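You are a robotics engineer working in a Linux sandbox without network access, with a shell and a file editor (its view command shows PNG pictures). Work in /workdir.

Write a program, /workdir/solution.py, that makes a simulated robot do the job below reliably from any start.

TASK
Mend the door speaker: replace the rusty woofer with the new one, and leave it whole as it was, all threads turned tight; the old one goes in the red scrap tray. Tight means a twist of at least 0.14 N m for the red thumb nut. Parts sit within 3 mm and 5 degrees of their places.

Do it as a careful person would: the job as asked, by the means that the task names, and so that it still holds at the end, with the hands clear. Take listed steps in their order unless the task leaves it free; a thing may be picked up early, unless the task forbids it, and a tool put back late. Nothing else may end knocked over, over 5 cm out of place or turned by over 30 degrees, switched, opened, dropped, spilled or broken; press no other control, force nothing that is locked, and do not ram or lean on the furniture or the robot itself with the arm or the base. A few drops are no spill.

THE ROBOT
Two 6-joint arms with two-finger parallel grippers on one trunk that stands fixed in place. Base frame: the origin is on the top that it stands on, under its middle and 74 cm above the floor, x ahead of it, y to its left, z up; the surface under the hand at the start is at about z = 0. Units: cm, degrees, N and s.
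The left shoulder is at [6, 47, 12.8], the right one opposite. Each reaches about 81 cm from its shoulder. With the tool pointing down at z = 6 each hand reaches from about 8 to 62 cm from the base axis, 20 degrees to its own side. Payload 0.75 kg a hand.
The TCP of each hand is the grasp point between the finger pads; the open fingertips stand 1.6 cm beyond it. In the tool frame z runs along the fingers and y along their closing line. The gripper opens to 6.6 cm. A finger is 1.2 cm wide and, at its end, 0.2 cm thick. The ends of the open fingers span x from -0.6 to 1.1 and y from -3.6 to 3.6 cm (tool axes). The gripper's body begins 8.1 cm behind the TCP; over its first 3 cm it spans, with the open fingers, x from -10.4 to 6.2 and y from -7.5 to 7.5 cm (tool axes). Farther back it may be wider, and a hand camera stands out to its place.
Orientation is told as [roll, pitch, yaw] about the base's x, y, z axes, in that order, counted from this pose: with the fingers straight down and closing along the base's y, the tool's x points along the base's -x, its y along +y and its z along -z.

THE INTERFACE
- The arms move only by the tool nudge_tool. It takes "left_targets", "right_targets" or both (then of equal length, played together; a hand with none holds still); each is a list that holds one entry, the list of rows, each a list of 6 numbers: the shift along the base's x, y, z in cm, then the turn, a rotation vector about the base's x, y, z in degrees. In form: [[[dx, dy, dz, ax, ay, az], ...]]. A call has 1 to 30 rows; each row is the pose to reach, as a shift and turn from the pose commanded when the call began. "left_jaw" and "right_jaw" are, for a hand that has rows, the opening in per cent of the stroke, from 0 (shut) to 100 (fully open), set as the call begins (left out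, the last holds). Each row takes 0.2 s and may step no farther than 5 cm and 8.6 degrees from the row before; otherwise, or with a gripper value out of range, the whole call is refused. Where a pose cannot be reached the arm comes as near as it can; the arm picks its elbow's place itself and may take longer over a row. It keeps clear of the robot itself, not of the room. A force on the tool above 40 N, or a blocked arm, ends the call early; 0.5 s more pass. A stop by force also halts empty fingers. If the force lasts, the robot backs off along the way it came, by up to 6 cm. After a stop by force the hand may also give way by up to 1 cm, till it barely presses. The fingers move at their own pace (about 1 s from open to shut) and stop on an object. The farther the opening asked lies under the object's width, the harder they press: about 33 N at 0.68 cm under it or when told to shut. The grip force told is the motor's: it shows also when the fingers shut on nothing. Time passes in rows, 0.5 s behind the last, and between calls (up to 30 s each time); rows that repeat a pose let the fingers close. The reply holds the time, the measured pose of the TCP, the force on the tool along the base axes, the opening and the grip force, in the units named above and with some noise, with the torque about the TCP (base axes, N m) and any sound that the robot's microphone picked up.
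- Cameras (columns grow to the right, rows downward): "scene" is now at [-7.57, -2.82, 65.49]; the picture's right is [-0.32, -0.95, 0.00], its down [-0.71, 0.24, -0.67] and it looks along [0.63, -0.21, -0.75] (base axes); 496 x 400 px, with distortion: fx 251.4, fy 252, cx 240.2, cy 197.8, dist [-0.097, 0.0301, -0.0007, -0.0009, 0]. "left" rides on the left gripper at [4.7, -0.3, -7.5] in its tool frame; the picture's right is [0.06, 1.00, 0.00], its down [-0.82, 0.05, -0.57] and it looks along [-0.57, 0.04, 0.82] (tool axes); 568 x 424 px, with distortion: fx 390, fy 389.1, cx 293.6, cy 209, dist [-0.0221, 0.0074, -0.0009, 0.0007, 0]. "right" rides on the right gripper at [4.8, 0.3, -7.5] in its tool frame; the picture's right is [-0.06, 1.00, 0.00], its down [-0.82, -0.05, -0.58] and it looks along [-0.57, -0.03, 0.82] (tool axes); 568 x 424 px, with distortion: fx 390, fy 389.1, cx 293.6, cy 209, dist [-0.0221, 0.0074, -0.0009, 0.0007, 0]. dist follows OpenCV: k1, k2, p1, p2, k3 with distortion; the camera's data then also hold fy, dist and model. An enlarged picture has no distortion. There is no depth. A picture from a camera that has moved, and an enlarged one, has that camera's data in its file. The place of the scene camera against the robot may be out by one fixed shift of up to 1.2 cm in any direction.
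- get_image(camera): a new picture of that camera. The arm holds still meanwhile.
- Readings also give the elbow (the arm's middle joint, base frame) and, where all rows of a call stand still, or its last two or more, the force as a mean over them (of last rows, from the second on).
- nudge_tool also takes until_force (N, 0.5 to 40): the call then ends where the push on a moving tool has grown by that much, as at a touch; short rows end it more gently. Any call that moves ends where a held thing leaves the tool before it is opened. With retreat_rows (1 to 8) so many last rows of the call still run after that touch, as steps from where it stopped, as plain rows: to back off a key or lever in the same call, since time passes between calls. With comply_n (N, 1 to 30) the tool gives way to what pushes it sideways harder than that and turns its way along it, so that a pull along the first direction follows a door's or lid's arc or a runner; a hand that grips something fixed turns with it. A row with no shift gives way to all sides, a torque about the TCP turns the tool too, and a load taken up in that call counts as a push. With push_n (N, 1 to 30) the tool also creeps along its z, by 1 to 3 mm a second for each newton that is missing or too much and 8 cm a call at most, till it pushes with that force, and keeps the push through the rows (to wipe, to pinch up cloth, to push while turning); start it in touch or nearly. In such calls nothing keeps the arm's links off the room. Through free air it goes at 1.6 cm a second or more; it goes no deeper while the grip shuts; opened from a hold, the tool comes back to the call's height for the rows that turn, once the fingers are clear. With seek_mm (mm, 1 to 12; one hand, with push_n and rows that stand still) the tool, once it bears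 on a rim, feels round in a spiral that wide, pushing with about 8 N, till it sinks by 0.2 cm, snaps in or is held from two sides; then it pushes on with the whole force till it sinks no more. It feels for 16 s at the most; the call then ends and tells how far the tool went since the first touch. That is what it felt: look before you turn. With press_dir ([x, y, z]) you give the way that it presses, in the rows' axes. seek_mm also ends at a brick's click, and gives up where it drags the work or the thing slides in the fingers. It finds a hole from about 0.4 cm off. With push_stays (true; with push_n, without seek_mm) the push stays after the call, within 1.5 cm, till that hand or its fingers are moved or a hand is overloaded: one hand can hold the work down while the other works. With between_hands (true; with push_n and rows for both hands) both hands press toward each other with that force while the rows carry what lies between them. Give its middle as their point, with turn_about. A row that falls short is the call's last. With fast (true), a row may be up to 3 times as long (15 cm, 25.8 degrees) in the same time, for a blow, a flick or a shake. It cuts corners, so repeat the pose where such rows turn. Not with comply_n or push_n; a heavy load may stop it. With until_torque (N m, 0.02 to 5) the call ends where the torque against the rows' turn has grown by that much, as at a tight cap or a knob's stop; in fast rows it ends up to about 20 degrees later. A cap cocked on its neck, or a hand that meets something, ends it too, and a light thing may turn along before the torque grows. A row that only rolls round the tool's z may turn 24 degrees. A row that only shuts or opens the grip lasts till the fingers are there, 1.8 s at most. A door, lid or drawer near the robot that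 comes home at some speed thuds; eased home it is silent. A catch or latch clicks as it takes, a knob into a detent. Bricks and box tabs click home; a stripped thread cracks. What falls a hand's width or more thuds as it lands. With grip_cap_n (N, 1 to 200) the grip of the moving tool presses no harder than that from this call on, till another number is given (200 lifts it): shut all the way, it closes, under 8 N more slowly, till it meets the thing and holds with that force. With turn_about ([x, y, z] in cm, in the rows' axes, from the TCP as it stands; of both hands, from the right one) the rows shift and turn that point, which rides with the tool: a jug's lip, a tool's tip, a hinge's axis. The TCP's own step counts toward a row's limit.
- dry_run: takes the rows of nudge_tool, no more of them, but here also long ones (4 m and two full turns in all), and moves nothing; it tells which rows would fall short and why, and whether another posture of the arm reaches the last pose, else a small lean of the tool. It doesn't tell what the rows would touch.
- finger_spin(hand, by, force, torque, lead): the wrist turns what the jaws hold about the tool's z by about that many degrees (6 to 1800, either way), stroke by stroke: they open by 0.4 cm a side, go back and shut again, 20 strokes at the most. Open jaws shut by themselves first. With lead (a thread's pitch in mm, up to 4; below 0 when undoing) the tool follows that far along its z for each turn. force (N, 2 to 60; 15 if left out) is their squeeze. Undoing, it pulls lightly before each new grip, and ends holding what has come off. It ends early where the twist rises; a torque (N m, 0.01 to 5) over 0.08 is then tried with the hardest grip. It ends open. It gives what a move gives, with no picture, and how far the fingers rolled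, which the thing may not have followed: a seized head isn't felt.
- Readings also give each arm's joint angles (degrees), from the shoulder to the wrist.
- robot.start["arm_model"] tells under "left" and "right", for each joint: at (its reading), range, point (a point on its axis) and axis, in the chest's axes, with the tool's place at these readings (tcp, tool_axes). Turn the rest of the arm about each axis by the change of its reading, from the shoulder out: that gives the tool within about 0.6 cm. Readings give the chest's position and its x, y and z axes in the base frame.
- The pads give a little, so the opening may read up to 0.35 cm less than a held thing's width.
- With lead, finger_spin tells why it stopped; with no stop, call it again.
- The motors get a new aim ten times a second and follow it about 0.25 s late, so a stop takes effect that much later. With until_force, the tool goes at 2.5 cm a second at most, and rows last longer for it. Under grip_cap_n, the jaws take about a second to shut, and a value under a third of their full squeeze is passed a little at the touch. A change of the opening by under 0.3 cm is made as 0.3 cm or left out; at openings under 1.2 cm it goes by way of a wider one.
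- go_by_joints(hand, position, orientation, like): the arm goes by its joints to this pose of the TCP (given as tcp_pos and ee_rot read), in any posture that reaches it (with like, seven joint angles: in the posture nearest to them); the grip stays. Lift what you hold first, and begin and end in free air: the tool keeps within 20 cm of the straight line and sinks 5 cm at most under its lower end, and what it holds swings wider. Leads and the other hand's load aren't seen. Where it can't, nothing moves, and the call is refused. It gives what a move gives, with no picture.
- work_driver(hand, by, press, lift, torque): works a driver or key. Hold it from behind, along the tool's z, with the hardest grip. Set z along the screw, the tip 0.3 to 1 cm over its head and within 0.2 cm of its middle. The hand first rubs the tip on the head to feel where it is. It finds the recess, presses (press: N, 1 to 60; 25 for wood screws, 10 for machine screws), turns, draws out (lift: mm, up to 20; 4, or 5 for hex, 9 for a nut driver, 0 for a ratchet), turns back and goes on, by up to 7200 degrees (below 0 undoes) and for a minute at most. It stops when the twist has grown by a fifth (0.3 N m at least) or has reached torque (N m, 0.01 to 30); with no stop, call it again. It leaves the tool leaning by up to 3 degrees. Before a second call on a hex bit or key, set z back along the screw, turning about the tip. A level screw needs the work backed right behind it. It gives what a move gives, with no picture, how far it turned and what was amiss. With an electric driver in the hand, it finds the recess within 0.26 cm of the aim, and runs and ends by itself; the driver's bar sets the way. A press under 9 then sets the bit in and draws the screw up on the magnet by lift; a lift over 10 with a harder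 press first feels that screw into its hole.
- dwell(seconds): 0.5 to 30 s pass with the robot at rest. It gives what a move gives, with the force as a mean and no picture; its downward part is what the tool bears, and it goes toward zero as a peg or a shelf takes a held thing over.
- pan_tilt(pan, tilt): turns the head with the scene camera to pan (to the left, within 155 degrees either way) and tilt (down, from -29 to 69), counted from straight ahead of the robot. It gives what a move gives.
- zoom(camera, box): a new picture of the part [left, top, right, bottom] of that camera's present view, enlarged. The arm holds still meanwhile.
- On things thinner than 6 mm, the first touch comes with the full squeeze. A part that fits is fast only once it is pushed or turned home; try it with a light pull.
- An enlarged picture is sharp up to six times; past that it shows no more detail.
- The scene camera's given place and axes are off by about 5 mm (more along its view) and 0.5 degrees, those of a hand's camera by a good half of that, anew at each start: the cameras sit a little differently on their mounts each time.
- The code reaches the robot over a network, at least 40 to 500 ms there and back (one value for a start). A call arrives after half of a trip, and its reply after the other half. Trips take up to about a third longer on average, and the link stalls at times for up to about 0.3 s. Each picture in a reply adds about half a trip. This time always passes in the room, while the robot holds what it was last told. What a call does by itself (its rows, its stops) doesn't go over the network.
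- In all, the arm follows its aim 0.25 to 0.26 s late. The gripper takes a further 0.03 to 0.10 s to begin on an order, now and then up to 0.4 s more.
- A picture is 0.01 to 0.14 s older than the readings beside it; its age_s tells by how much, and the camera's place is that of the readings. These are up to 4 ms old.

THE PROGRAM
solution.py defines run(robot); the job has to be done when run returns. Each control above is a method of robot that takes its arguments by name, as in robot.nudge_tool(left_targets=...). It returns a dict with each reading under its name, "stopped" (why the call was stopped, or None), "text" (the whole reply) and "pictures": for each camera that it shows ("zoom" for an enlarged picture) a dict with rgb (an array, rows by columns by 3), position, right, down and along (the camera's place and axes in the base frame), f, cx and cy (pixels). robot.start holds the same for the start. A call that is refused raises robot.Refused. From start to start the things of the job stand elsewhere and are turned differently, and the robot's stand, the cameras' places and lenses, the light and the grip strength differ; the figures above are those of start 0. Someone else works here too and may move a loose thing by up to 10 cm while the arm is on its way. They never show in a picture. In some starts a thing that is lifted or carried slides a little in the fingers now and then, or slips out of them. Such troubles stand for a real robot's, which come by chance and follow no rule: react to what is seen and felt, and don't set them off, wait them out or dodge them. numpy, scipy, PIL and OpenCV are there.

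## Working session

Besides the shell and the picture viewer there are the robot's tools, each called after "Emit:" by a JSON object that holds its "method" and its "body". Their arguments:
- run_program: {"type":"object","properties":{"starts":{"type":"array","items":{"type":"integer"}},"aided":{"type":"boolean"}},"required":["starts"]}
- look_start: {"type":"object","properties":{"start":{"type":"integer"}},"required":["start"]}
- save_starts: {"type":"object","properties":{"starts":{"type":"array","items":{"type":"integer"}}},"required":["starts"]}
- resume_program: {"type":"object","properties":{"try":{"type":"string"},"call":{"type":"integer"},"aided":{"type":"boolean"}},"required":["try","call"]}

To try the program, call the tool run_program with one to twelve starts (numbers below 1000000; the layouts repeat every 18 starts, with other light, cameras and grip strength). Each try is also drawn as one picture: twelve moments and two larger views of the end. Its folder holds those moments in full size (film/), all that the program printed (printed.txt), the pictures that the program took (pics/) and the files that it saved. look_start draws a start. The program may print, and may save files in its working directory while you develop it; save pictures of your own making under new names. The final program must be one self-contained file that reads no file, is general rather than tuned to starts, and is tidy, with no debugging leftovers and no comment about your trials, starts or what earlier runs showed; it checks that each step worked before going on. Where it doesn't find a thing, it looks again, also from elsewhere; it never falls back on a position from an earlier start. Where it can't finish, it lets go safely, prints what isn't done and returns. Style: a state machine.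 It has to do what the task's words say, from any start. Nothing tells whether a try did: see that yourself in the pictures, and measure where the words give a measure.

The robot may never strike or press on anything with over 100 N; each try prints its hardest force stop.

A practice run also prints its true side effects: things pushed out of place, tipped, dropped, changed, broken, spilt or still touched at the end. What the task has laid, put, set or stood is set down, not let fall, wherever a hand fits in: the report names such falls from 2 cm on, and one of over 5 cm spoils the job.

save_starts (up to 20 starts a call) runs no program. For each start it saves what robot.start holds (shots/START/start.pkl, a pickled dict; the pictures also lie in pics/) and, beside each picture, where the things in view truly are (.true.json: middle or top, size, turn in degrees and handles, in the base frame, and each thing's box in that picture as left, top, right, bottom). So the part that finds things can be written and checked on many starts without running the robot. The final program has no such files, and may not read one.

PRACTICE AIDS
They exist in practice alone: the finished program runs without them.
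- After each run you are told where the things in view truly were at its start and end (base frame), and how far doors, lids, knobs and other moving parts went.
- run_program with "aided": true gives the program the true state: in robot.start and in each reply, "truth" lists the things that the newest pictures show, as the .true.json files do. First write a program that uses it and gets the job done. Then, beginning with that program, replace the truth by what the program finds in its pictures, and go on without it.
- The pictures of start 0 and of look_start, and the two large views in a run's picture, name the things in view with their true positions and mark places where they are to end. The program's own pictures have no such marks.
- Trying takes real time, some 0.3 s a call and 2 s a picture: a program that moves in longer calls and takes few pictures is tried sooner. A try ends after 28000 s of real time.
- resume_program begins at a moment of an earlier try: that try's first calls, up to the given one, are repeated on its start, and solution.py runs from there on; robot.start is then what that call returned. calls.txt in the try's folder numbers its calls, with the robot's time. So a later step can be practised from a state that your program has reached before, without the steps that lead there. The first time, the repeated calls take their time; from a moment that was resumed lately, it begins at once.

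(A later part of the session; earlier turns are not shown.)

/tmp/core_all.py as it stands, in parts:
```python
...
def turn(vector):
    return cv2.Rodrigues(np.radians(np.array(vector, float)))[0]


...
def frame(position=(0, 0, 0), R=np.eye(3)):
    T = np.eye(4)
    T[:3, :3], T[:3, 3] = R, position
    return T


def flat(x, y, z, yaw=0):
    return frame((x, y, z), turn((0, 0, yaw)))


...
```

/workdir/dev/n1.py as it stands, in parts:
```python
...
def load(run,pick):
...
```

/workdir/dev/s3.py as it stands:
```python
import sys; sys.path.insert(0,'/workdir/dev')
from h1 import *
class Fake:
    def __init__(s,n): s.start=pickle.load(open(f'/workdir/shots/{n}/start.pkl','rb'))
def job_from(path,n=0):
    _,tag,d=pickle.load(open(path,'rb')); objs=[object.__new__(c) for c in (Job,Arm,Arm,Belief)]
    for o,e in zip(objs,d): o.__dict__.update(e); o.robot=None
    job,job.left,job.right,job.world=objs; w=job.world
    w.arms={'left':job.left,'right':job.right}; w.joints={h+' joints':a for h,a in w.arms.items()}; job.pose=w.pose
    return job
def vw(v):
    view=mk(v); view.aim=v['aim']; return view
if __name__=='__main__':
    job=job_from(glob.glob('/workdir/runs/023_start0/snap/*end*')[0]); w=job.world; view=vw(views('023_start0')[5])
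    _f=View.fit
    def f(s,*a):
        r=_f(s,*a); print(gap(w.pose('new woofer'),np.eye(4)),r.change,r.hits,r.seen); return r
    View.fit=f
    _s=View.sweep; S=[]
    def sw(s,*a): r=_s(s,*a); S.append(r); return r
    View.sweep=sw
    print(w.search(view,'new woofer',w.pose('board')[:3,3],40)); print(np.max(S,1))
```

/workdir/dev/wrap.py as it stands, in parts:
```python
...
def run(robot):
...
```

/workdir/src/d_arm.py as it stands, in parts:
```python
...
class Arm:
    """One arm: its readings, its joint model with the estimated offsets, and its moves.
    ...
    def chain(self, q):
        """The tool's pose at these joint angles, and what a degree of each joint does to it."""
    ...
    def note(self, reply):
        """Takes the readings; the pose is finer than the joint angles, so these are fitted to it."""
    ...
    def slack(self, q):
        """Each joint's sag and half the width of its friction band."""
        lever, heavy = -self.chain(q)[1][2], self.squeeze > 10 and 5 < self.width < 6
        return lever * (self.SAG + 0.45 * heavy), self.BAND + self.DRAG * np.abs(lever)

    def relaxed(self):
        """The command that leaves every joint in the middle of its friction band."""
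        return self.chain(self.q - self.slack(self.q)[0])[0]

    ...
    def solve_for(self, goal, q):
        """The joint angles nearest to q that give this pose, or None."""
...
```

```bash
cd /workdir && cat > dev/k8.py <<'EOF'
# exact command track vs. measured joints: residuals over time
import sys; sys.path.insert(0,'/workdir/dev')
from s3 import *
def track(run,side='right',first=None):
    st=int(run.split('start')[1]); a=Arm(Fake(st%18),side)
    log=[x for x in pickle.load(open(f'/workdir/runs/{run}/log.pkl','rb')) if side+'_targets' in x[2]]
    cmd=a.read.copy(); out=[]; seg=0
    for n,_,k,rep in log:
        q0=a.q.copy(); rows=np.array(k[side+'_targets'][0]); q=q0.copy(); c=a.solve_for(cmd,q0); head=np.zeros(6); c0=c.copy(); cs=[c]
        for row in rows:
            T=frame(cmd[:3,3]+row[:3],turn(row[3:])@cmd[:3,:3]); c=a.solve_for(T,c); cs.append(c)
        a.note(rep); cmd=T; cs=np.array(cs)
        if rep['stopped'] or 'push_n' in k: cmd=a.read.copy(); seg+=1; continue
        # last movement of each joint's command
        last=np.zeros(6)
        for j in range(6):
            d=np.diff(cs[:,j]); i=len(d)-1
            while i>=0 and abs(d[i])<0.01: i-=1
            s=np.sign(d[i]) if i>=0 else 0
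            while i>=0 and d[i]*s>-0.01: last[j]+=d[i]; i-=1
        out.append(dict(n=n,seg=seg,q=a.q.copy(),dq=a.q-q0,c=c,last=last,lever=-a.chain(a.q)[1][2],w=a.width,sq=a.squeeze,F=a.force,rows=len(rows)))
    return out
if __name__=='__main__':
  for o in track(sys.argv[1]):
    m=(abs(o['last'])>np.array([1,3.5,1.5,1,1,1]))&(abs(o['dq'])>0.3)&(o['last']*o['dq']>0)
    if m[1] or m[2]: print(o['n'],o['seg'],' '.join(f"{'+' if o['last'][j]>0 else '-'}{o['q'][j]-o['c'][j]:+5.2f}" if m[j] else '      ' for j in range(6)),o['lever'][1:5],o['q'][1:3].round(0),round(o['w'],1),int(o['sq']))
EOF
python3 dev/k8.py 023_start7
```

```text
2 0 --0.77 -+0.56 +-0.82        ++0.24 --0.81 [ 0.38  0.51 -0.   -0.  ] [-26. 104.] 6.6 0
14 0 ++0.18 +-0.42 -+0.18 +-0.54 +-0.11 +-0.07 [ 0.68  0.51 -0.    0.  ] [ 8. 67.] 6.6 0
16 0 --0.49 -+1.27 +-0.59        -+0.82 --0.31 [ 0.61  0.53 -0.01  0.01] [-2. 89.] 6.6 0
18 0 ++0.26 ++0.43 --0.90 +-1.03 ++1.10 ++0.06 [ 0.9   0.5  -0.01  0.  ] [37. 33.] 6.6 0
20 0 --1.17 -+0.48 +-0.79               --0.70 [ 0.38  0.52 -0.01  0.01] [-26. 104.] 6.6 0
57 0 ++0.32 +-0.11 -+0.04               ++0.41 [ 0.83  0.53 -0.01  0.  ] [23. 70.] 4.0 0
59 0               +-0.40        -+1.13        [ 0.82  0.52 -0.01  0.  ] [23. 74.] 4.0 0
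61 0               +-0.89        -+1.57        [ 0.83  0.52 -0.01  0.  ] [24. 76.] 4.0 0
66 0               -+0.38        ++0.22        [ 0.82  0.51 -0.01 -0.  ] [24. 77.] 1.3 33
67 0               -+0.44        ++0.87        [ 0.82  0.51 -0.01 -0.01] [24. 75.] 1.3 32
68 0               -+0.34        ++0.78        [ 0.82  0.51 -0.01 -0.01] [24. 73.] 1.3 33
75 0               -+0.49        ++0.51        [ 0.82  0.52 -0.01 -0.01] [24. 67.] 1.3 32
76 0 ++0.58 -+2.01 +-1.16        -+1.72 ++0.79 [ 0.62  0.51 -0.01 -0.  ] [ 0. 99.] 1.3 32
77 0 ++0.83        +-0.86        -+2.14 ++1.42 [ 0.54  0.47 -0.01 -0.  ] [ -4. 119.] 1.3 33
85 0        -+1.29 --0.11        ++1.34        [ 0.55  0.49 -0.01  0.  ] [ -5. 117.] 4.0 0
87 0 -+0.66 +-0.36 -+0.11        ++1.35 -+0.95 [ 0.62  0.5  -0.01  0.  ] [  2. 108.] 3.2 0
88 0 -+0.43 +-0.24 --0.04        ++1.35 -+0.79 [ 0.72  0.51 -0.01  0.  ] [12. 94.] 3.2 0
89 0               +-0.53        -+1.36        [ 0.72  0.51 -0.01  0.01] [12. 95.] 3.2 0
91 0               +-0.35        -+1.25        [ 0.72  0.49 -0.01  0.  ] [14. 98.] 3.2 0
93 0               +-0.56        -+1.53        [ 0.72  0.48 -0.01  0.  ] [ 16. 100.] 3.2 0
145 0 -+0.46 ++0.09 --0.47        ++1.87 ++0.39 [ 0.77  0.5  -0.    0.01] [19. 91.] 2.0 33
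147 0               +-1.65        -+2.83        [ 0.77  0.49 -0.    0.  ] [21. 92.] 2.0 33
152 0        -+2.48 --0.96        ++2.34        [ 0.77  0.51 -0.    0.01] [18. 88.] 3.2 0
155 0 +-0.67 +-0.40 -+0.59        ++0.50 +-1.32 [ 0.82  0.52 -0.01  0.01] [22. 79.] 3.2 0
156 0 ++0.36 +-0.02 -+0.08        ++0.62 ++0.20 [ 0.9   0.53 -0.01  0.01] [33. 61.] 3.2 0
157 0               -+0.30               ++0.38 [ 0.91  0.53 -0.01  0.01] [34. 60.] 3.2 0
158 0               +-0.22        -+0.91        [ 0.91  0.53 -0.01  0.  ] [34. 61.] 3.2 0
160 0               +-0.84        -+1.37        [ 0.91  0.52 -0.01  0.  ] [35. 64.] 3.2 0
162 0               +-0.18        -+1.08        [ 0.91  0.52 -0.01  0.01] [36. 67.] 3.2 0
197 0               +-0.30               ++0.54 [ 0.9   0.52 -0.01  0.01] [35. 67.] 3.2 0
222 0 -+0.49 ++0.85 --1.24        ++2.04 ++0.35 [ 0.95  0.53 -0.    0.01] [41. 55.] 2.0 32
224 0               +-2.30        -+2.86        [ 0.95  0.52 -0.01  0.  ] [42. 56.] 2.0 33
229 0               --1.73        ++2.49        [ 0.95  0.53 -0.01  0.01] [40. 50.] 3.2 0
231 0               --1.21        ++1.94        [ 0.95  0.53 -0.01  0.01] [40. 49.] 6.6 0
232 0        -+2.13 +-0.51        -+0.77 +-1.02 [ 0.86  0.53 -0.01  0.01] [27. 70.] 6.6 0
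233 0        -+1.27 ++0.43        --0.36 +-0.02 [ 0.81  0.52 -0.01  0.01] [21. 79.] 6.6 0
235 0               ++0.69        --0.28        [ 0.8   0.51 -0.01  0.  ] [22. 82.] 6.6 0
237 0               ++0.56        --0.21        [ 0.81  0.5  -0.01  0.01] [23. 85.] 6.6 0
241 0        -+2.15 -+1.16        +-0.65        [ 0.8   0.51 -0.01  0.  ] [22. 83.] 5.4 32
243 0               -+1.32        +-0.68        [ 0.8   0.52 -0.01  0.  ] [21. 81.] 5.4 32
244 0 --0.05 -+1.40 ++0.37        -+0.22 --0.12 [ 0.64  0.5  -0.01  0.  ] [  4. 105.] 5.4 32
245 0 --0.23        ++0.38        -+0.10 --0.54 [ 0.62  0.49 -0.01  0.01] [  3. 109.] 5.4 32
246 0 --0.23        ++0.37        -+0.33 --0.46 [ 0.6   0.48 -0.01  0.01] [  2. 114.] 5.4 32
247 0        +-0.88 ++0.19        -+0.57        [ 0.6   0.46 -0.01  0.01] [  4. 116.] 5.4 33
254 0        -+0.78 -+0.74        ++0.08        [ 0.6   0.49 -0.01  0.01] [  1. 113.] 6.6 0
256 0 ++0.08 +-1.09 -+1.16        +-0.58 ++0.16 [ 0.65  0.49 -0.01  0.01] [  5. 106.] 6.6 0
257 0 ++0.11 +-0.75 -+0.91        +-0.38 ++0.37 [ 0.79  0.51 -0.01  0.01] [20. 85.] 6.6 0
258 0 ++0.34 +-0.84 -+1.50        +-0.77 ++0.63 [ 0.88  0.52 -0.01  0.01] [31. 71.] 6.6 0
261 0               ++0.59        --0.07        [ 0.88  0.51 -0.01  0.01] [33. 72.] 6.6 0
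263 0               ++0.52        --0.20        [ 0.88  0.5  -0.01  0.01] [34. 75.] 6.6 0
267 0        -+1.73 -+1.22        +-0.65        [ 0.88  0.51 -0.01  0.01] [33. 74.] 5.5 32
269 0               -+1.72        +-0.99        [ 0.88  0.52 -0.01  0.01] [32. 72.] 5.4 32
270 0 -+0.24 -+2.04 -+1.86        +-1.15 -+0.58 [ 0.87  0.53 -0.01  0.01] [28. 68.] 5.4 32
272 0 --0.03 -+3.13 +-1.29        -+2.33 -+0.20 [ 0.81  0.52 -0.    0.  ] [21. 77.] 5.4 32
274 0               +-1.71        -+2.77        [ 0.81  0.51 -0.    0.  ] [22. 80.] 5.4 32
289 0               +-1.62        -+2.82        [ 0.81  0.51 -0.    0.  ] [22. 82.] 5.4 33
296 0               --1.05        ++1.98        [ 0.81  0.52 -0.    0.  ] [21. 77.] 6.6 0
298 0 -+0.32        +-2.03 +-0.55 -+2.83 -+0.61 [ 0.77  0.51 -0.01  0.01] [18. 86.] 3.2 0
301 0               +-1.18        -+2.34        [ 0.77  0.5  -0.01  0.01] [19. 90.] 3.2 0
303 0               +-1.12        -+2.31        [ 0.77  0.49 -0.01  0.  ] [21. 92.] 3.2 0
305 0        -+2.43 --0.63        ++1.70        [ 0.77  0.5  -0.01  0.01] [20. 90.] 2.0 33
307 0 ++0.17 -+2.38 +-1.52        -+2.63 ++0.39 [ 0.71  0.49 -0.01  0.  ] [14. 99.] 2.0 32
327 0        -+2.25                             [ 0.71  0.49 -0.01  0.01] [ 13. 101.] 2.0 32
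343 0               --0.53        ++1.88        [ 0.71  0.5  -0.01  0.02] [ 13. 101.] 2.0 32
361 0               +-1.35        -+2.70        [ 0.71  0.49 -0.01  0.02] [ 13. 102.] 2.0 33
365 0               --0.08        ++1.09        [ 0.71  0.48 -0.01  0.01] [ 15. 101.] 3.2 0
414 1               +-2.04        -+3.02 ++0.40 [ 0.71  0.48 -0.01  0.01] [ 15. 102.] 2.1 33
441 1               -+0.07        +-0.03        [ 0.71  0.5  -0.    0.01] [12. 99.] 3.2 0
442 1               --0.08        ++0.03        [ 0.71  0.51 -0.    0.01] [10. 96.] 3.2 0
443 1 +-0.50 ++1.64 --3.01        ++3.08 --0.43 [ 0.9   0.53 -0.01  0.01] [33. 61.] 3.2 0
444 1        ++2.57 --4.65        ++4.19 --0.19 [ 0.95  0.53 -0.01  0.01] [41. 47.] 3.2 0
445 1               +-5.24        -+4.62        [ 0.95  0.53 -0.01  0.01] [41. 49.] 3.2 0
447 1               +-4.33        -+4.09        [ 0.94  0.53 -0.01  0.01] [40. 55.] 3.2 0
449 1               +-3.81        -+3.90        [ 0.94  0.52 -0.01  0.01] [41. 58.] 3.2 0
454 1               --3.47        ++3.60        [ 0.94  0.53 -0.01  0.01] [40. 56.] 2.0 32
456 1 +-0.25 -+3.97 +-3.47        -+3.59 +-0.95 [ 0.9   0.52 -0.01  0.01] [34. 67.] 2.0 33
517 2               +-2.02        -+2.57 ++0.11 [ 0.89  0.51 -0.01  0.01] [34. 70.] 2.0 32
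528 2               +-1.71        -+2.29 ++0.18 [ 0.89  0.52 -0.01  0.01] [34. 71.] 2.0 33
533 2               +-1.95        -+2.37 +-0.07 [ 0.89  0.52 -0.    0.01] [33. 71.] 2.0 33
546 3               +-3.41        -+4.16 +-1.08 [ 0.89  0.51 -0.01  0.  ] [34. 70.] 3.2 0
558 3               --2.78        ++3.42        [ 0.89  0.53 -0.01  0.01] [32. 69.] 3.2 0
```

```bash
cd /workdir && cat > dev/k9.py <<'EOF'
# fit command offset per segment + sag/band
import sys; sys.path.insert(0,'/workdir/dev')
from s3 import *
from k8 import track
def rows_of(run,side):
    st=int(run.split('start')[1]); a=Arm(Fake(st%18),side); R=[]
    for o in track(run,side):
        m=(abs(o['last'])>np.array([0.8,3.5,1.5,0.8,0.8,0.8]))&(abs(o['dq'])>0.25)&(o['last']*o['dq']>0)
        T,J=a.chain(o['c']); B=np.eye(6); B[3:,3:]=T[:3,:3]; H=solve(J,B)
        for j in np.flatnonzero(m): R.append(dict(o,j=j,H=H[j],s=np.sign(o['last'][j]),y=o['q'][j]-o['c'][j],run=run+side))
    return R
def fit(R,show=True):
    segs=sorted({(r['run'],r['seg']) for r in R}); names=[f'band{j}' for j in range(6)]+['drag1','drag2','sag1','sag2','sag4','heavy1','heavy2']
    A=np.zeros((len(R),len(names)+6*len(segs))); y=np.array([r['y'] for r in R])
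    for i,r in enumerate(R):
        j=r['j']; A[i,j]=-r['s']; hv=r['sq']>10 and 5<r['w']<6
        if j in(1,2): A[i,5+j]=-r['s']*(abs(r['lever'][j])); A[i,7+j]=r['lever'][j]; A[i,10+j]=r['lever'][j]*hv
        if j==4: A[i,10]=r['lever'][j]
        k=len(names)+6*segs.index((r['run'],r['seg'])); A[i,k:k+6]=r['H']
    w=np.ones(len(R)); reg=np.r_[np.full(len(names),0.01),np.full(6*len(segs),0.03)]
    for _ in range(8):
        x=solve(A.T@(A*w[:,None])+np.diag(reg**2),A.T@(w*y)); e=y-A@x; w=1/(1+(e/0.2)**2)
    print({n:round(v,2) for n,v in zip(names,x)})
    for i,s in enumerate(segs): print(s,x[len(names)+6*i:][:6],sum((r['run'],r['seg'])==s for r in R))
    J=np.array([r['j'] for r in R]); print('mad',[round(np.median(abs(e[J==j])),3) for j in range(6)],'p90',[round(np.percentile(abs(e[J==j]),90),2) for j in range(6)])
    return e
if __name__=='__main__':
    for run in sys.argv[1:]:
        R=rows_of(run,'right'); e=fit(R)
        print(' '.join(f"{r['n']}:{r['j']}{'+' if r['s']>0 else '-'}:{v:.1f}" for r,v in zip(R,e) if abs(v)>0.35))
EOF
python3 dev/k9.py 023_start7 019_start0 014_start1 021_start0 022_start0
```

```text
{'band0': np.float64(0.08), 'band1': np.float64(0.14), 'band2': np.float64(-0.13), 'band3': np.float64(0.01), 'band4': np.float64(0.27), 'band5': np.float64(0.25), 'drag1': np.float64(1.23), 'drag2': np.float64(1.03), 'sag1': np.float64(1.69), 'sag2': np.float64(0.86), 'sag4': np.float64(-1.93), 'heavy1': np.float64(0.51), 'heavy2': np.float64(0.15)}
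('023_start7right', 0) [-0.09 -0.04  0.64 -0.84 -0.64  0.03] 275
('023_start7right', 1) [ 0.34  0.12  0.79 -0.75 -0.91 -0.53] 70
('023_start7right', 2) [ 0.33 -0.17  1.36 -1.42 -0.73 -0.28] 45
('023_start7right', 3) [ 1.03 -0.53 -0.57  2.8   2.96 -1.71] 11
mad [np.float64(0.067), np.float64(0.096), np.float64(0.136), np.float64(0.058), np.float64(0.167), np.float64(0.126)] p90 [np.float64(0.19), np.float64(0.26), np.float64(0.39), np.float64(0.16), np.float64(0.39), np.float64(0.48)]
2:5-:-0.6 20:0-:-0.6 20:5-:-0.5 66:4+:-0.5 75:2-:0.7 75:4+:-0.4 87:5-:-0.5 88:4+:0.4 88:5-:-0.5 114:5+:-0.5 147:2+:-0.5 154:4+:0.4 155:5+:-0.4 158:2+:0.6 158:4-:-0.5 197:2+:0.7 224:2+:-0.4 225:4-:0.5 231:2-:0.6 231:4+:-0.6 241:1-:0.4 245:5-:-0.4 257:2-:-0.4 258:5+:0.5 263:2+:-0.4 267:2-:-0.4 270:2-:0.4 270:4+:-0.4 298:2+:-0.5 305:4+:-0.4 325:4-:0.4 341:4-:0.7 427:5+:-1.8 429:5-:0.6 431:5+:0.6 433:5+:-0.4 434:5+:-0.5 435:5+:-0.6 436:5+:-1.0 437:5+:-0.7 438:5+:-1.4 444:2-:-0.4 512:4+:0.4 517:4-:-0.4 528:4-:-0.7 533:4-:-0.6 533:5+:-0.4 553:5+:-0.7 554:5+:-0.7 555:5+:-0.8 556:5-:1.1Traceback (most recent call last):
  File "/workdir/dev/k9.py", line 29, in <module>
    R=rows_of(run,'right'); e=fit(R)
  File "/workdir/dev/k9.py", line 7, in rows_of
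    for o in track(run,side):
             ~~~~~^^^^^^^^^^
  File "/workdir/dev/k8.py", line 11, in track
    T=frame(cmd[:3,3]+row[:3],turn(row[3:])@cmd[:3,:3]); c=a.solve_for(T,c); cs.append(c)
                                                           ~~~~~~~~~~~^^^^^
  File "/tmp/core_all.py", line 433, in solve_for
    T, J = self.chain(q)
           ~~~~~~~~~~^^^
  File "/tmp/core_all.py", line 389, in chain
    for point, axis, angle in zip(self.points, self.axes, q - self.zero):
                                                          ~~^~~~~~~~~~~
TypeError: unsupported operand type(s) for -: 'NoneType' and 'float'
```

```bash
cd /workdir && python3 - <<'EOF'
import sys; sys.path.insert(0,'/workdir/dev')
from k9 import *
for s in (0,1,7): st=Fake(s).start; print(s,st['right_tcp_pos'],st['right_ee_rot'],st['left_tcp_pos'],st['left_ee_rot'])
for run,side in (('023_start7','left'),('014_start1','right'),('014_start7','right'),('014_start0','right'),('023_start0','right'),('023_start2','right')):
    try: R=rows_of(run,side); print(run,side); e=fit(R)
    except Exception as ex: print(run,'fail',ex)
L=pickle.load(open('/workdir/runs/023_start7/log.pkl','rb'))
for n,name,k,r in L:
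    if r.get('stopped'): print(n,r['right_tcp_pos'],r['right_ee_rot'])
EOF
```

```text
0 [28.23, -30.92, 35.82] [-0.3, 0.3, 0.1] [39.55, 47.04, 20.39] [-0.1, 0.6, -0.1]
1 [27.43, -31.66, 36.37] [-0.4, 0.4, 0.1] [29.03, 1.15, 23.55] [0.7, 0.3, -0.1]
7 [29.29, -19.95, 27.63] [-0.5, 0.1, 0.0] [29.05, 1.21, 23.57] [0.7, 0.3, 0.0]
023_start7 left
{'band0': np.float64(0.1), 'band1': np.float64(0.38), 'band2': np.float64(1.49), 'band3': np.float64(0.1), 'band4': np.float64(0.43), 'band5': np.float64(0.21), 'drag1': np.float64(1.01), 'drag2': np.float64(-1.84), 'sag1': np.float64(1.46), 'sag2': np.float64(0.79), 'sag4': np.float64(-1.73), 'heavy1': np.float64(0.87), 'heavy2': np.float64(-0.12)}
('023_start7left', 0) [-0.02  0.16  1.19  1.34 -0.72 -0.09] 66
('023_start7left', 1) [-1.29 -0.2  -2.52 -1.95 -1.75 -0.02] 13
mad [np.float64(0.061), np.float64(0.042), np.float64(0.077), np.float64(0.043), np.float64(0.103), np.float64(0.056)] p90 [np.float64(0.17), np.float64(0.1), np.float64(0.26), np.float64(0.14), np.float64(0.45), np.float64(0.34)]
014_start1 right
{'band0': np.float64(0.21), 'band1': np.float64(-0.05), 'band2': np.float64(1.55), 'band3': np.float64(0.25), 'band4': np.float64(0.19), 'band5': np.float64(0.26), 'drag1': np.float64(1.41), 'drag2': np.float64(-2.25), 'sag1': np.float64(1.64), 'sag2': np.float64(0.74), 'sag4': np.float64(-1.31), 'heavy1': np.float64(0.0), 'heavy2': np.float64(0.0)}
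('014_start1right', 0) [-0.12 -0.05  0.39 -0.49 -0.65  0.04] 82
mad [np.float64(0.057), np.float64(0.074), np.float64(0.088), np.float64(0.067), np.float64(0.1), np.float64(0.146)] p90 [np.float64(0.2), np.float64(0.2), np.float64(0.22), np.float64(0.09), np.float64(0.29), np.float64(0.28)]
014_start7 right
{'band0': np.float64(0.1), 'band1': np.float64(0.26), 'band2': np.float64(-1.05), 'band3': np.float64(0.08), 'band4': np.float64(0.15), 'band5': np.float64(0.14), 'drag1': np.float64(1.09), 'drag2': np.float64(2.78), 'sag1': np.float64(2.09), 'sag2': np.float64(0.13), 'sag4': np.float64(-1.05), 'heavy1': np.float64(0.0), 'heavy2': np.float64(0.0)}
('014_start7right', 0) [-0.17 -0.23  0.65 -0.68 -0.62  0.04] 88
mad [np.float64(0.047), np.float64(0.116), np.float64(0.065), np.float64(0.119), np.float64(0.11), np.float64(0.077)] p90 [np.float64(0.14), np.float64(0.3), np.float64(0.34), np.float64(0.16), np.float64(0.35), np.float64(0.24)]
014_start0 right
{'band0': np.float64(0.13), 'band1': np.float64(0.11), 'band2': np.float64(0.3), 'band3': np.float64(0.01), 'band4': np.float64(0.27), 'band5': np.float64(0.29), 'drag1': np.float64(1.39), 'drag2': np.float64(0.14), 'sag1': np.float64(1.58), 'sag2': np.float64(0.76), 'sag4': np.float64(-1.95), 'heavy1': np.float64(0.0), 'heavy2': np.float64(0.0)}
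('014_start0right', 0) [-0.11 -0.12  0.32 -0.36 -0.7   0.06] 86
mad [np.float64(0.064), np.float64(0.084), np.float64(0.162), np.float64(0.141), np.float64(0.099), np.float64(0.086)] p90 [np.float64(0.22), np.float64(0.26), np.float64(0.28), np.float64(0.17), np.float64(0.47), np.float64(0.19)]
023_start0 right
{'band0': np.float64(-0.16), 'band1': np.float64(0.42), 'band2': np.float64(-0.03), 'band3': np.float64(0.0), 'band4': np.float64(0.17), 'band5': np.float64(0.1), 'drag1': np.float64(0.16), 'drag2': np.float64(-0.01), 'sag1': np.float64(0.16), 'sag2': np.float64(0.01), 'sag4': np.float64(-0.0), 'heavy1': np.float64(0.0), 'heavy2': np.float64(0.0)}
('023_start0right', 0) [0.07 0.   0.05 0.   0.04 0.01] 5
023_start0 fail index -1 is out of bounds for axis 0 with size 0
023_start2 right
{'band0': np.float64(0.0), 'band1': np.float64(0.0), 'band2': np.float64(0.0), 'band3': np.float64(0.0), 'band4': np.float64(0.0), 'band5': np.float64(0.0), 'drag1': np.float64(0.0), 'drag2': np.float64(0.0), 'sag1': np.float64(0.0), 'sag2': np.float64(0.0), 'sag4': np.float64(0.0), 'heavy1': np.float64(0.0), 'heavy2': np.float64(0.0)}
023_start2 fail index -1 is out of bounds for axis 0 with size 0
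384 [33.06, -16.71, 7.1] [1.6, -0.3, 12.1]
475 [33.12, -3.19, 7.44] [1.3, 0.6, -5.6]
544 [32.88, -3.47, 6.92] [-1.1, -0.4, -168.6]
numpy/_core/fromnumeric.py:3860: RuntimeWarning: Mean of empty slice.
  return _methods._mean(a, axis=axis, dtype=dtype,
numpy/_core/_methods.py:144: RuntimeWarning: invalid value encountered in scalar divide
  ret = ret.dtype.type(ret / rcount)
```

```bash
cd /workdir && python3 - <<'EOF'
import pickle,numpy as np
for run in ('023_start7','021_start0','022_start0','019_start0'):
    L=[x for x in pickle.load(open(f'/workdir/runs/{run}/log.pkl','rb')) if 'right_targets' in x[2]]
    tot=0; prev=None; out=[]
    for n,_,k,r in L:
        j=r['right_joint angles'][6]
        if prev is not None and r['right_finger_force']>10 and 1.8<r['right_grip_width']<2.4 and abs(j-prev)>20 and len(k['right_targets'][0])>4 and 'right_jaw' not in k:
            tot+=j-prev; z=[(a['centre'][2],a['yaw']) for a in r.get('truth') or [] if 'nut' in a['name'] and np.hypot(*(np.array(a['centre'][:2])-r['right_tcp_pos'][:2]))<2]
            out.append(f"{n}:{j-prev:.0f}={tot:.0f} Tz{r['right_wrist_torque'][2]} {z[0] if z else ''}")
        if r['right_tcp_pos'][2]>9.0 and tot: out.append('\n'); tot=0
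        prev=j
    print(run,' | '.join(out))
EOF
```

```text
023_start7 100:-329=-329 Tz-0.02 (5.9, -121.0) | 107:-329=-658 Tz-0.06 (6.0, -154.0) | 112:-329=-987 Tz-0.05 (6.1, 174.0) | 118:-330=-1317 Tz-0.02 (6.1, 144.0) | 124:-329=-1646 Tz-0.05 (6.2, 111.0) | 131:-329=-1975 Tz-0.03 (6.3, 76.0) | 136:-330=-2304 Tz-0.03 (6.3, 45.0) | 141:-330=-2634 Tz-0.03 (6.4, 14.0) | 
 | 170:-329=-329 Tz-0.03 (5.9, -122.0) | 175:-330=-659 Tz-0.04 (6.0, -153.0) | 182:-329=-988 Tz-0.03 (6.1, 176.0) | 187:-329=-1318 Tz-0.08 (6.1, 146.0) | 195:-330=-1647 Tz-0.06 (6.4, 115.0) | 203:-330=-1977 Tz-0.06 (6.3, 85.0) | 211:-330=-2307 Tz-0.04 (6.6, 55.0) | 218:-330=-2637 Tz-0.01 (6.5, 25.0) | 
 | 363:310=310 Tz0.05 (6.3, 47.0) | 370:330=640 Tz0.08 (6.2, 77.0) | 377:330=970 Tz0.09 (6.1, 107.0) | 384:200=1169 Tz-0.02 (6.1, -93.0) | 414:330=1499 Tz0.03 (6.0, -119.0) | 422:329=1828 Tz0.02 (5.9, -89.0) | 427:328=2156 Tz0.44 (5.8, -37.0) | 
 | 468:312=312 Tz0.05 (6.3, 58.0) | 475:228=540 Tz-0.04 (6.2, -169.0) | 508:331=871 Tz0.06 (6.1, 163.0) | 517:329=1200 Tz0.1 (6.1, -74.0) | 522:330=1530 Tz0.0 (6.1, -42.0) | 528:330=1860 Tz0.07 (5.9, -10.0) | 533:329=2189 Tz0.12 (5.9, 23.0) | 544:30=2220 Tz-0.24 (5.9, -4.0) | 

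021_start0 326:315=315 Tz0.0 (6.3, 10.0)
022_start0 379:154=154 Tz-0.05 (5.9, 6.0)
019_start0 98:-330=-330 Tz0.01 (5.9, -122.0) | 103:-330=-659 Tz-0.02 (6.0, -152.0) | 108:-330=-989 Tz0.0 (6.1, 177.0) | 113:-330=-1318 Tz-0.11 (6.1, 146.0) | 118:-329=-1648 Tz-0.02 (6.2, 115.0) | 123:-330=-1977 Tz-0.04 (6.3, 84.0) | 135:-330=-2307 Tz-0.01 (6.3, 53.0) | 143:-330=-2636 Tz0.05 (6.3, -9.0) | 
 | 173:-329=-329 Tz-0.05 (5.9, -130.0) | 178:-329=-658 Tz-0.09 (6.0, -161.0) | 184:-329=-987 Tz-0.05 (6.1, 168.0) | 189:-329=-1317 Tz-0.02 (6.1, 137.0) | 194:-330=-1646 Tz-0.06 (6.2, 107.0) | 203:-329=-1976 Tz-0.01 (6.3, 78.0) | 216:-330=-2305 Tz-0.04 (6.4, 48.0) | 227:-330=-2636 Tz-0.03 (6.4, 19.0) | 
```

```bash
cd /workdir && cat > dev/k10.py <<'EOF'
import sys,pickle; sys.path.insert(0,'/workdir/dev')
from s3 import *
from scipy.linalg import block_diag
def ev(run,side,mode,Q=(0.02,0.03),Rr=0.25,extra=0.0,stuck=True):
    st=int(run.split('start')[1]); a=Arm(Fake(st%18),side)
    log=[x for x in pickle.load(open(f'/workdir/runs/{run}/log.pkl','rb')) if side+'_targets' in x[2]]
    def reb(): return a.relaxed(),(np.diag([.3,.3,.4,.6,.6,.3,0,extra,extra,0,extra,0])**2 if mode else np.ones(6))
    if log[0][0]>12: a.note(log[0][3]); log=log[1:]
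    cmd,V=reb(); E=[]; Z=[]; xs=np.zeros(6)
    for n,_,k,rep in log:
        q0=a.q.copy(); rows=np.array(k[side+'_targets'][0]); q=q0.copy(); c=a.solve_for(cmd,q0); head=np.zeros(6)
        for row in rows:
            T=frame(cmd[:3,3]+row[:3],turn(row[3:])@cmd[:3,:3]); c2=a.solve_for(T,c)
            if c2 is None: continue
            c=c2; sag,band=a.slack(q); sag=sag+xs
            qn=np.clip(q,c+sag-band,c+sag+band); head=np.where(abs(qn-q)>0.02,np.sign(qn-q),head); q=qn
        a.note(rep); cmd=T; e=a.q-q
        if rep['stopped'] or 'push_n' in k: cmd,V=reb(); continue
        roll=abs(a.q[5]-q0[5])>100 and np.abs(a.q-q0)[:5].max()<4 or (a.squeeze>10 and abs(a.q[5]-q0[5])>2 and len(rows)==2)
        if roll:
            if a.squeeze<5: Z.append(e)
            continue
        if not rows.any(): continue
        E.append(np.r_[e,abs(a.q-q0).max()<1.5])
        sure=(head*(a.q-q0)>0.4)|(stuck&(head*(q-q0)>0.4))
        if not mode:
            V=V+0.04**2; g=sure*V/(V+Rr**2); ec=e.clip(-2*np.sqrt(V+Rr**2),2*np.sqrt(V+Rr**2)); cmd=a.chain(c+g*ec)[0]; V=V*(1-g)
        else:
            T,J=a.chain(c); H=np.c_[solve(J,block_diag(np.eye(3),T[:3,:3])),np.eye(6)]; V=V+np.diag(np.r_[np.repeat(Q,3),np.zeros(6)]**2); fix=np.zeros(12)
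            for h,m in zip(H[sure],e[sure]):
                s=h@V@h+Rr**2; g=V@h/s; fix+=g*np.clip(m-h@fix,-2*s**.5,2*s**.5); V=V-np.outer(g,g)*s
            cmd=flat(*fix[:3])@T@frame(R=turn(fix[3:6])); xs=xs+fix[6:]
    return np.array(E)[3:],np.array(Z).reshape(-1,6),xs
RUNS=(('023_start7','right'),('019_start0','right'),('014_start1','right'),('014_start7','right'),('014_start7','left'),('021_start0','right'))
for name,k in (('old',dict(mode=0,stuck=False)),('old+stuck',dict(mode=0)),('kf',dict(mode=1)),('kf nostuck',dict(mode=1,stuck=False)),('kf lowQ',dict(mode=1,Q=(.01,.01))),('kf Q2',dict(mode=1,Q=(.03,.01))),('kf hiQ',dict(mode=1,Q=(.04,.06))),('kf+sag',dict(mode=1,Q=(.01,.01),extra=0.3))):
    out=[ev(r,s,**k) for r,s in RUNS]; E=np.vstack([o[0] for o in out]); Z=np.vstack([o[1] for o in out]); sm=E[:,6]>0
    print(f'{name:10}','small',np.abs(E[sm,:6]).mean(0),'large',np.abs(E[~sm,:6]).mean(0),'p95',np.percentile(np.abs(E[:,:6]),95,axis=0),'roll',np.abs(Z).mean(0),out[0][2] if 'extra' in k else '')
EOF
python3 dev/k10.py
```

```text
old        small [0.06 0.08 0.2  0.14 0.23 0.18] large [0.12 0.15 0.24 0.14 0.23 0.23] p95 [0.26 0.34 0.65 0.41 0.63 0.6 ] roll [0.06 0.04 0.16 0.13 0.22 0.24] 
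old+stuck  small [0.07 0.08 0.16 0.12 0.21 0.17] large [0.11 0.15 0.23 0.12 0.22 0.22] p95 [0.25 0.37 0.51 0.34 0.55 0.59] roll [0.08 0.04 0.15 0.15 0.23 0.24] 
kf         small [0.08 0.08 0.16 0.11 0.2  0.16] large [0.12 0.17 0.27 0.15 0.23 0.22] p95 [0.29 0.38 0.5  0.35 0.51 0.61] roll [0.09 0.04 0.16 0.12 0.22 0.25] 
kf nostuck small [0.08 0.08 0.19 0.12 0.23 0.18] large [0.13 0.17 0.28 0.17 0.26 0.23] p95 [0.3  0.39 0.57 0.45 0.57 0.64] roll [0.1  0.04 0.18 0.12 0.23 0.25] 
kf lowQ    small [0.07 0.08 0.16 0.11 0.2  0.16] large [0.12 0.16 0.26 0.15 0.23 0.22] p95 [0.28 0.37 0.5  0.33 0.5  0.62] roll [0.09 0.04 0.16 0.12 0.22 0.23] 
kf Q2      small [0.08 0.08 0.16 0.11 0.2  0.16] large [0.14 0.17 0.27 0.14 0.24 0.22] p95 [0.31 0.37 0.51 0.31 0.51 0.61] roll [0.09 0.04 0.17 0.11 0.22 0.24] 
kf hiQ     small [0.08 0.08 0.16 0.11 0.2  0.17] large [0.13 0.18 0.28 0.15 0.25 0.22] p95 [0.29 0.37 0.53 0.33 0.49 0.61] roll [0.08 0.04 0.16 0.11 0.21 0.27] 
kf+sag     small [0.07 0.08 0.16 0.11 0.19 0.16] large [0.12 0.17 0.26 0.15 0.23 0.23] p95 [0.29 0.38 0.5  0.34 0.5  0.61] roll [0.09 0.04 0.18 0.11 0.23 0.23] [ 0.   -0.06 -0.02  0.   -0.16  0.  ]
```

```bash
cd /workdir && cat > dev/jumps.py <<'EOF'
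#!/usr/bin/env python3
# things that moved in truth while no hand was near
import sys,glob,pickle,numpy as np
for f in sorted(sum((glob.glob(f'/workdir/runs/{g}/log.pkl') for g in sys.argv[1:]),[])):
    try: L=pickle.load(open(f,'rb'))
    except Exception: continue
    last={}; H=None
    for e in L:
        if not isinstance(e,tuple) or len(e)!=4: break
        n,name,k,r=e
        if 'right_tcp_pos' in r: H=[np.array(r[h+'_tcp_pos']) for h in('left','right')]; t=r['time_s']
        for a in r.get('truth') or []:
            if 'centre' not in a or 'nut' in a['name']: continue
            p=np.array(a['centre']); nm=a['name']
            if nm in last and np.linalg.norm(p-last[nm][0])>1.0 and H and min(np.linalg.norm(h-p) for h in H)>8:
                print(f.split('/')[-2],nm,'calls',last[nm][1],n,'t',t,last[nm][0],'->',p,a.get('yaw'),'hands',H)
            last[nm]=(p,n)
EOF
chmod +x dev/jumps.py; dev/jumps.py '*'
```

```text
016_start0 grey splash cover calls 158 159 t 249.0 [ 12.5 -23.6   3.8] -> [ 10.7 -25.7   3.8] -88.0 hands [array([27.19, 42.42, 30.46]), array([ 28.45, -18.62,   6.89])]
```

```bash
cd /workdir && python3 - <<'EOF'
import glob,pickle,numpy as np
for f in sorted(glob.glob('runs/0[12]*/log.pkl')):
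    try: L=pickle.load(open(f,'rb'))
    except Exception: continue
    out=[]; last=None
    for e in L:
        if not isinstance(e,tuple) or len(e)!=4: break
        n,name,k,r=e
        for a in r.get('truth') or []:
            if a['name']=='new woofer':
                p=np.array(a['centre'])
                if last is None or np.linalg.norm(p-last)>1.5: out.append(f"{n}:{p.tolist()}"); last=p
    if out: print(f.split('/')[1],' '.join(out)[:420])
EOF
grep -h "see.*new woofer" runs/020_start0/out.txt | head -5 | cut -c1-200; sed -n '/ 15[6-9] t/p' runs/016_start0/out.txt | cut -c1-220
```

```text
012_start0 1:[35.9, 11.7, 3.6]
012_start1 1:[32.2, 9.3, 3.6]
012_start7 1:[36.5, 17.8, 3.6]
013_start0 1:[35.9, 11.7, 3.6] 44:[14.9, 0.6, 5.2] 45:[14.4, 0.3, 2.5]
013_start1 1:[32.2, 9.3, 3.6] 44:[32.2, 9.4, 5.1] 45:[23.6, 5.3, 5.2] 48:[23.3, 5.4, 3.6]
014_start0 1:[35.9, 11.7, 3.6] 40:[36.0, 11.4, 5.1] 41:[15.0, 0.5, 5.3] 42:[14.5, 0.2, 2.6]
014_start1 1:[32.2, 9.3, 3.6] 42:[23.8, 5.5, 5.3] 45:[23.3, 5.4, 3.6] 52:[30.2, 5.0, 3.6]
014_start7 1:[36.5, 17.8, 3.6] 43:[25.2, 9.7, 9.6] 44:[20.8, 6.4, 9.6] 45:[15.0, 2.3, 5.0] 48:[15.0, 2.2, 2.7]
015_start0 84:[14.5, 0.4, 2.4]
016_start0 93:[14.5, 0.4, 2.4]
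017_start0 93:[14.5, 0.4, 2.4]
018_start0 93:[14.5, 0.4, 2.4]
019_start0 84:[14.5, 0.4, 2.4]
020_start0 242:[14.5, 0.4, 2.4] 279:[14.6, 0.5, 5.1] 280:[19.3, -3.0, 9.8] 281:[31.3, -13.9, 10.3] 282:[33.2, -15.4, 10.5] 285:[33.3, -15.5, 8.4] 296:[33.3, -15.4, 6.7]
021_start0 303:[33.3, -15.4, 6.7]
022_start0 373:[33.1, -15.5, 6.7]
023_start0 1:[35.9, 11.7, 3.6]
023_start7 1:[36.5, 17.8, 3.6] 39:[24.9, 9.7, 9.6] 40:[20.5, 6.8, 9.5] 41:[14.5, 2.6, 4.8] 44:[14.7, 2.8, 2.7] 269:[14.7, 2.7, 4.6] 270:[16.7, 1.5, 9.7] 271:[18.0, 0.8, 11.6] 272:[29.0, -6.9, 11.4] 273:[33.5, -9.9, 10.8] 274:[33.4, -10.0, 9.0] 289:[33.5, -9.9, 7.5]
024_start0 303:[33.3, -15.4, 6.7]
025_start0 303:[33.3, -15.4, 6.7]
   see 271 right new woofer: ok 196/267 d[-0.34  0.26 -0.08  0.03  0.03  0.1 ] 195/267 d[-0.34  0.26 -0.08 -0.01  0.02  0.18] ->  [ 14.4    0.29  -0.     0.01  -0.   -89.73]
   see 273 right new woofer: ok 156/205 d[-0.04  0.05 -0.07  0.03  0.    0.07] 157/205 d[-0.04  0.05 -0.07  0.02  0.01  0.2 ] ->  [ 14.4    0.3   -0.     0.01  -0.   -89.71]
   see 278 right new woofer: ok 92/101 d[-0.04  0.07 -0.05  0.17  0.02  0.  ] -> right hand [ 0.   -0.02  4.6   0.34 -0.27 90.18]
   see 284 right new woofer: ok 92/101 d[-0.    0.01 -0.01  0.06 -0.02 -0.  ] -> right hand [-0.01 -0.02  4.6   0.32 -0.33 90.18]
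   see 286 right new woofer: ok 92/101 d[ 0.    0.   -0.    0.02 -0.01  0.02] -> right hand [-0.01 -0.02  4.61  0.3  -0.36 90.16]
 156 t244.2 nudge_ r {'rows': 19, 'to': [0.0, 0.0, 0.0, -12.08, 18.41, -330.79]} p [30.02, -20.21, 6.25] [-4.0, 1.2, -121.0] F [-1.5, -0.4, 1.8] Tz 0.05 w 3.01 0.1 
 158 t245.9 nudge_ r {'rows': 2, 'to': [0.0, 0.0, 0.0, 0.0, 0.0, 0.0], 'right_jaw': 0.0} p [30.1, -20.27, 6.24] [-3.8, 1.1, -121.3] F [-2.6, -2.3, 0.3] Tz -0.01 w 1.9 20.1 
 159 t249.0 nudge_ r {'rows': 19, 'to': [0.0, 0.0, 0.0, 12.01, -19.31, 328.84]} p [28.45, -18.62, 6.89] [5.5, -4.3, 77.9] F [0.0, -2.1, -4.3] Tz -0.1 w 1.97 21.3 stopped in row 13 (right hand): the arm was blocked (hand 
```

```bash
cd /workdir && awk '/^ 4[7-9] |^ 5[0-4] /' runs/014_start1/out.txt | sed 's/  */ /g' | cut -c1-200; python3 - <<'EOF'
import pickle
for n,name,k,r in pickle.load(open('/workdir/runs/014_start1/log.pkl','rb')):
    if 47<=n<=56: print(n,name,[(a['centre'],a['yaw']) for a in r.get('truth') or [] if a['name']=='new woofer'])
EOF
```

```text
 47 t85.6 nudge_ l {'rows': 2, 'to': [0.0, 0.0, 0.0, 0.0, 0.0, 0.0], 'left_jaw': 99.99999999999999} p [24.04, 6.12, 5.42] [3.1, 0.1, -1.5] F [0.6, -2.9, 3.9] Tz 0.03 w 6.61 0.0 
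 48 t87.6 nudge_ l {'rows': 7, 'to': [0.16, -0.29, 6.56, -2.28, -1.11, 0.38]} p [24.24, 5.94, 10.11] [3.2, -0.1, -1.1] F [0.4, -0.5, -4.8] Tz -0.04 w 6.61 0.0 
 50 t89.1 nudge_ l {'rows': 2, 'to': [0.05, -0.1, 1.86, -0.2, -0.12, 0.15], 'left_jaw': 99.99999999999999} p [24.31, 5.8, 12.16] [2.9, -0.3, -1.1] F [0.9, -0.1, -5.8] Tz -0.01 w 6.61 0.0 
 51 t94.6 nudge_ l {'rows': 24, 'to': [4.61, -2.08, 5.25, -23.66, 20.46, 87.15], 'left_jaw': 99.99999999999999} p [28.86, 3.29, 17.45] [-1.3, 24.3, 87.8] F [4.2, -7.9, -0.7] Tz -0.05 w 6.61 0.0 
 52 t96.8 nudge_ l {'rows': 8, 'to': [-0.03, -4.97, -10.74, -0.81, 2.04, -1.32]} p [28.98, -0.84, 7.93] [0.1, 26.1, 87.7] F [-5.4, 10.4, 0.0] Tz -0.07 w 6.61 0.1 
 54 t99.4 nudge_ l {'rows': 8, 'to': [-0.16, -1.85, -1.51, -0.96, -0.45, -0.5], 'left_jaw': 0.0} p [28.74, -2.74, 6.33] [-0.3, 27.3, 86.8] F [-4.9, 10.2, 1.9] Tz -0.09 w 0.0 25.9 
47 nudge_tool [([23.3, 5.4, 3.6], -89.0)]
48 nudge_tool [([23.3, 5.4, 3.6], -89.0)]
49 get_image [([23.3, 5.4, 3.6], -89.0)]
50 nudge_tool [([23.3, 5.4, 3.6], -89.0)]
51 nudge_tool [([23.3, 5.4, 3.6], -89.0)]
52 nudge_tool [([30.2, 5.0, 3.6], -94.0)]
53 get_image [([30.2, 5.0, 3.6], -94.0)]
54 nudge_tool [([30.2, 5.0, 3.6], -94.0)]
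55 nudge_tool [([30.2, 5.0, 3.6], -94.0)]
56 nudge_tool [([30.2, 5.0, 3.6], -94.0)]
```

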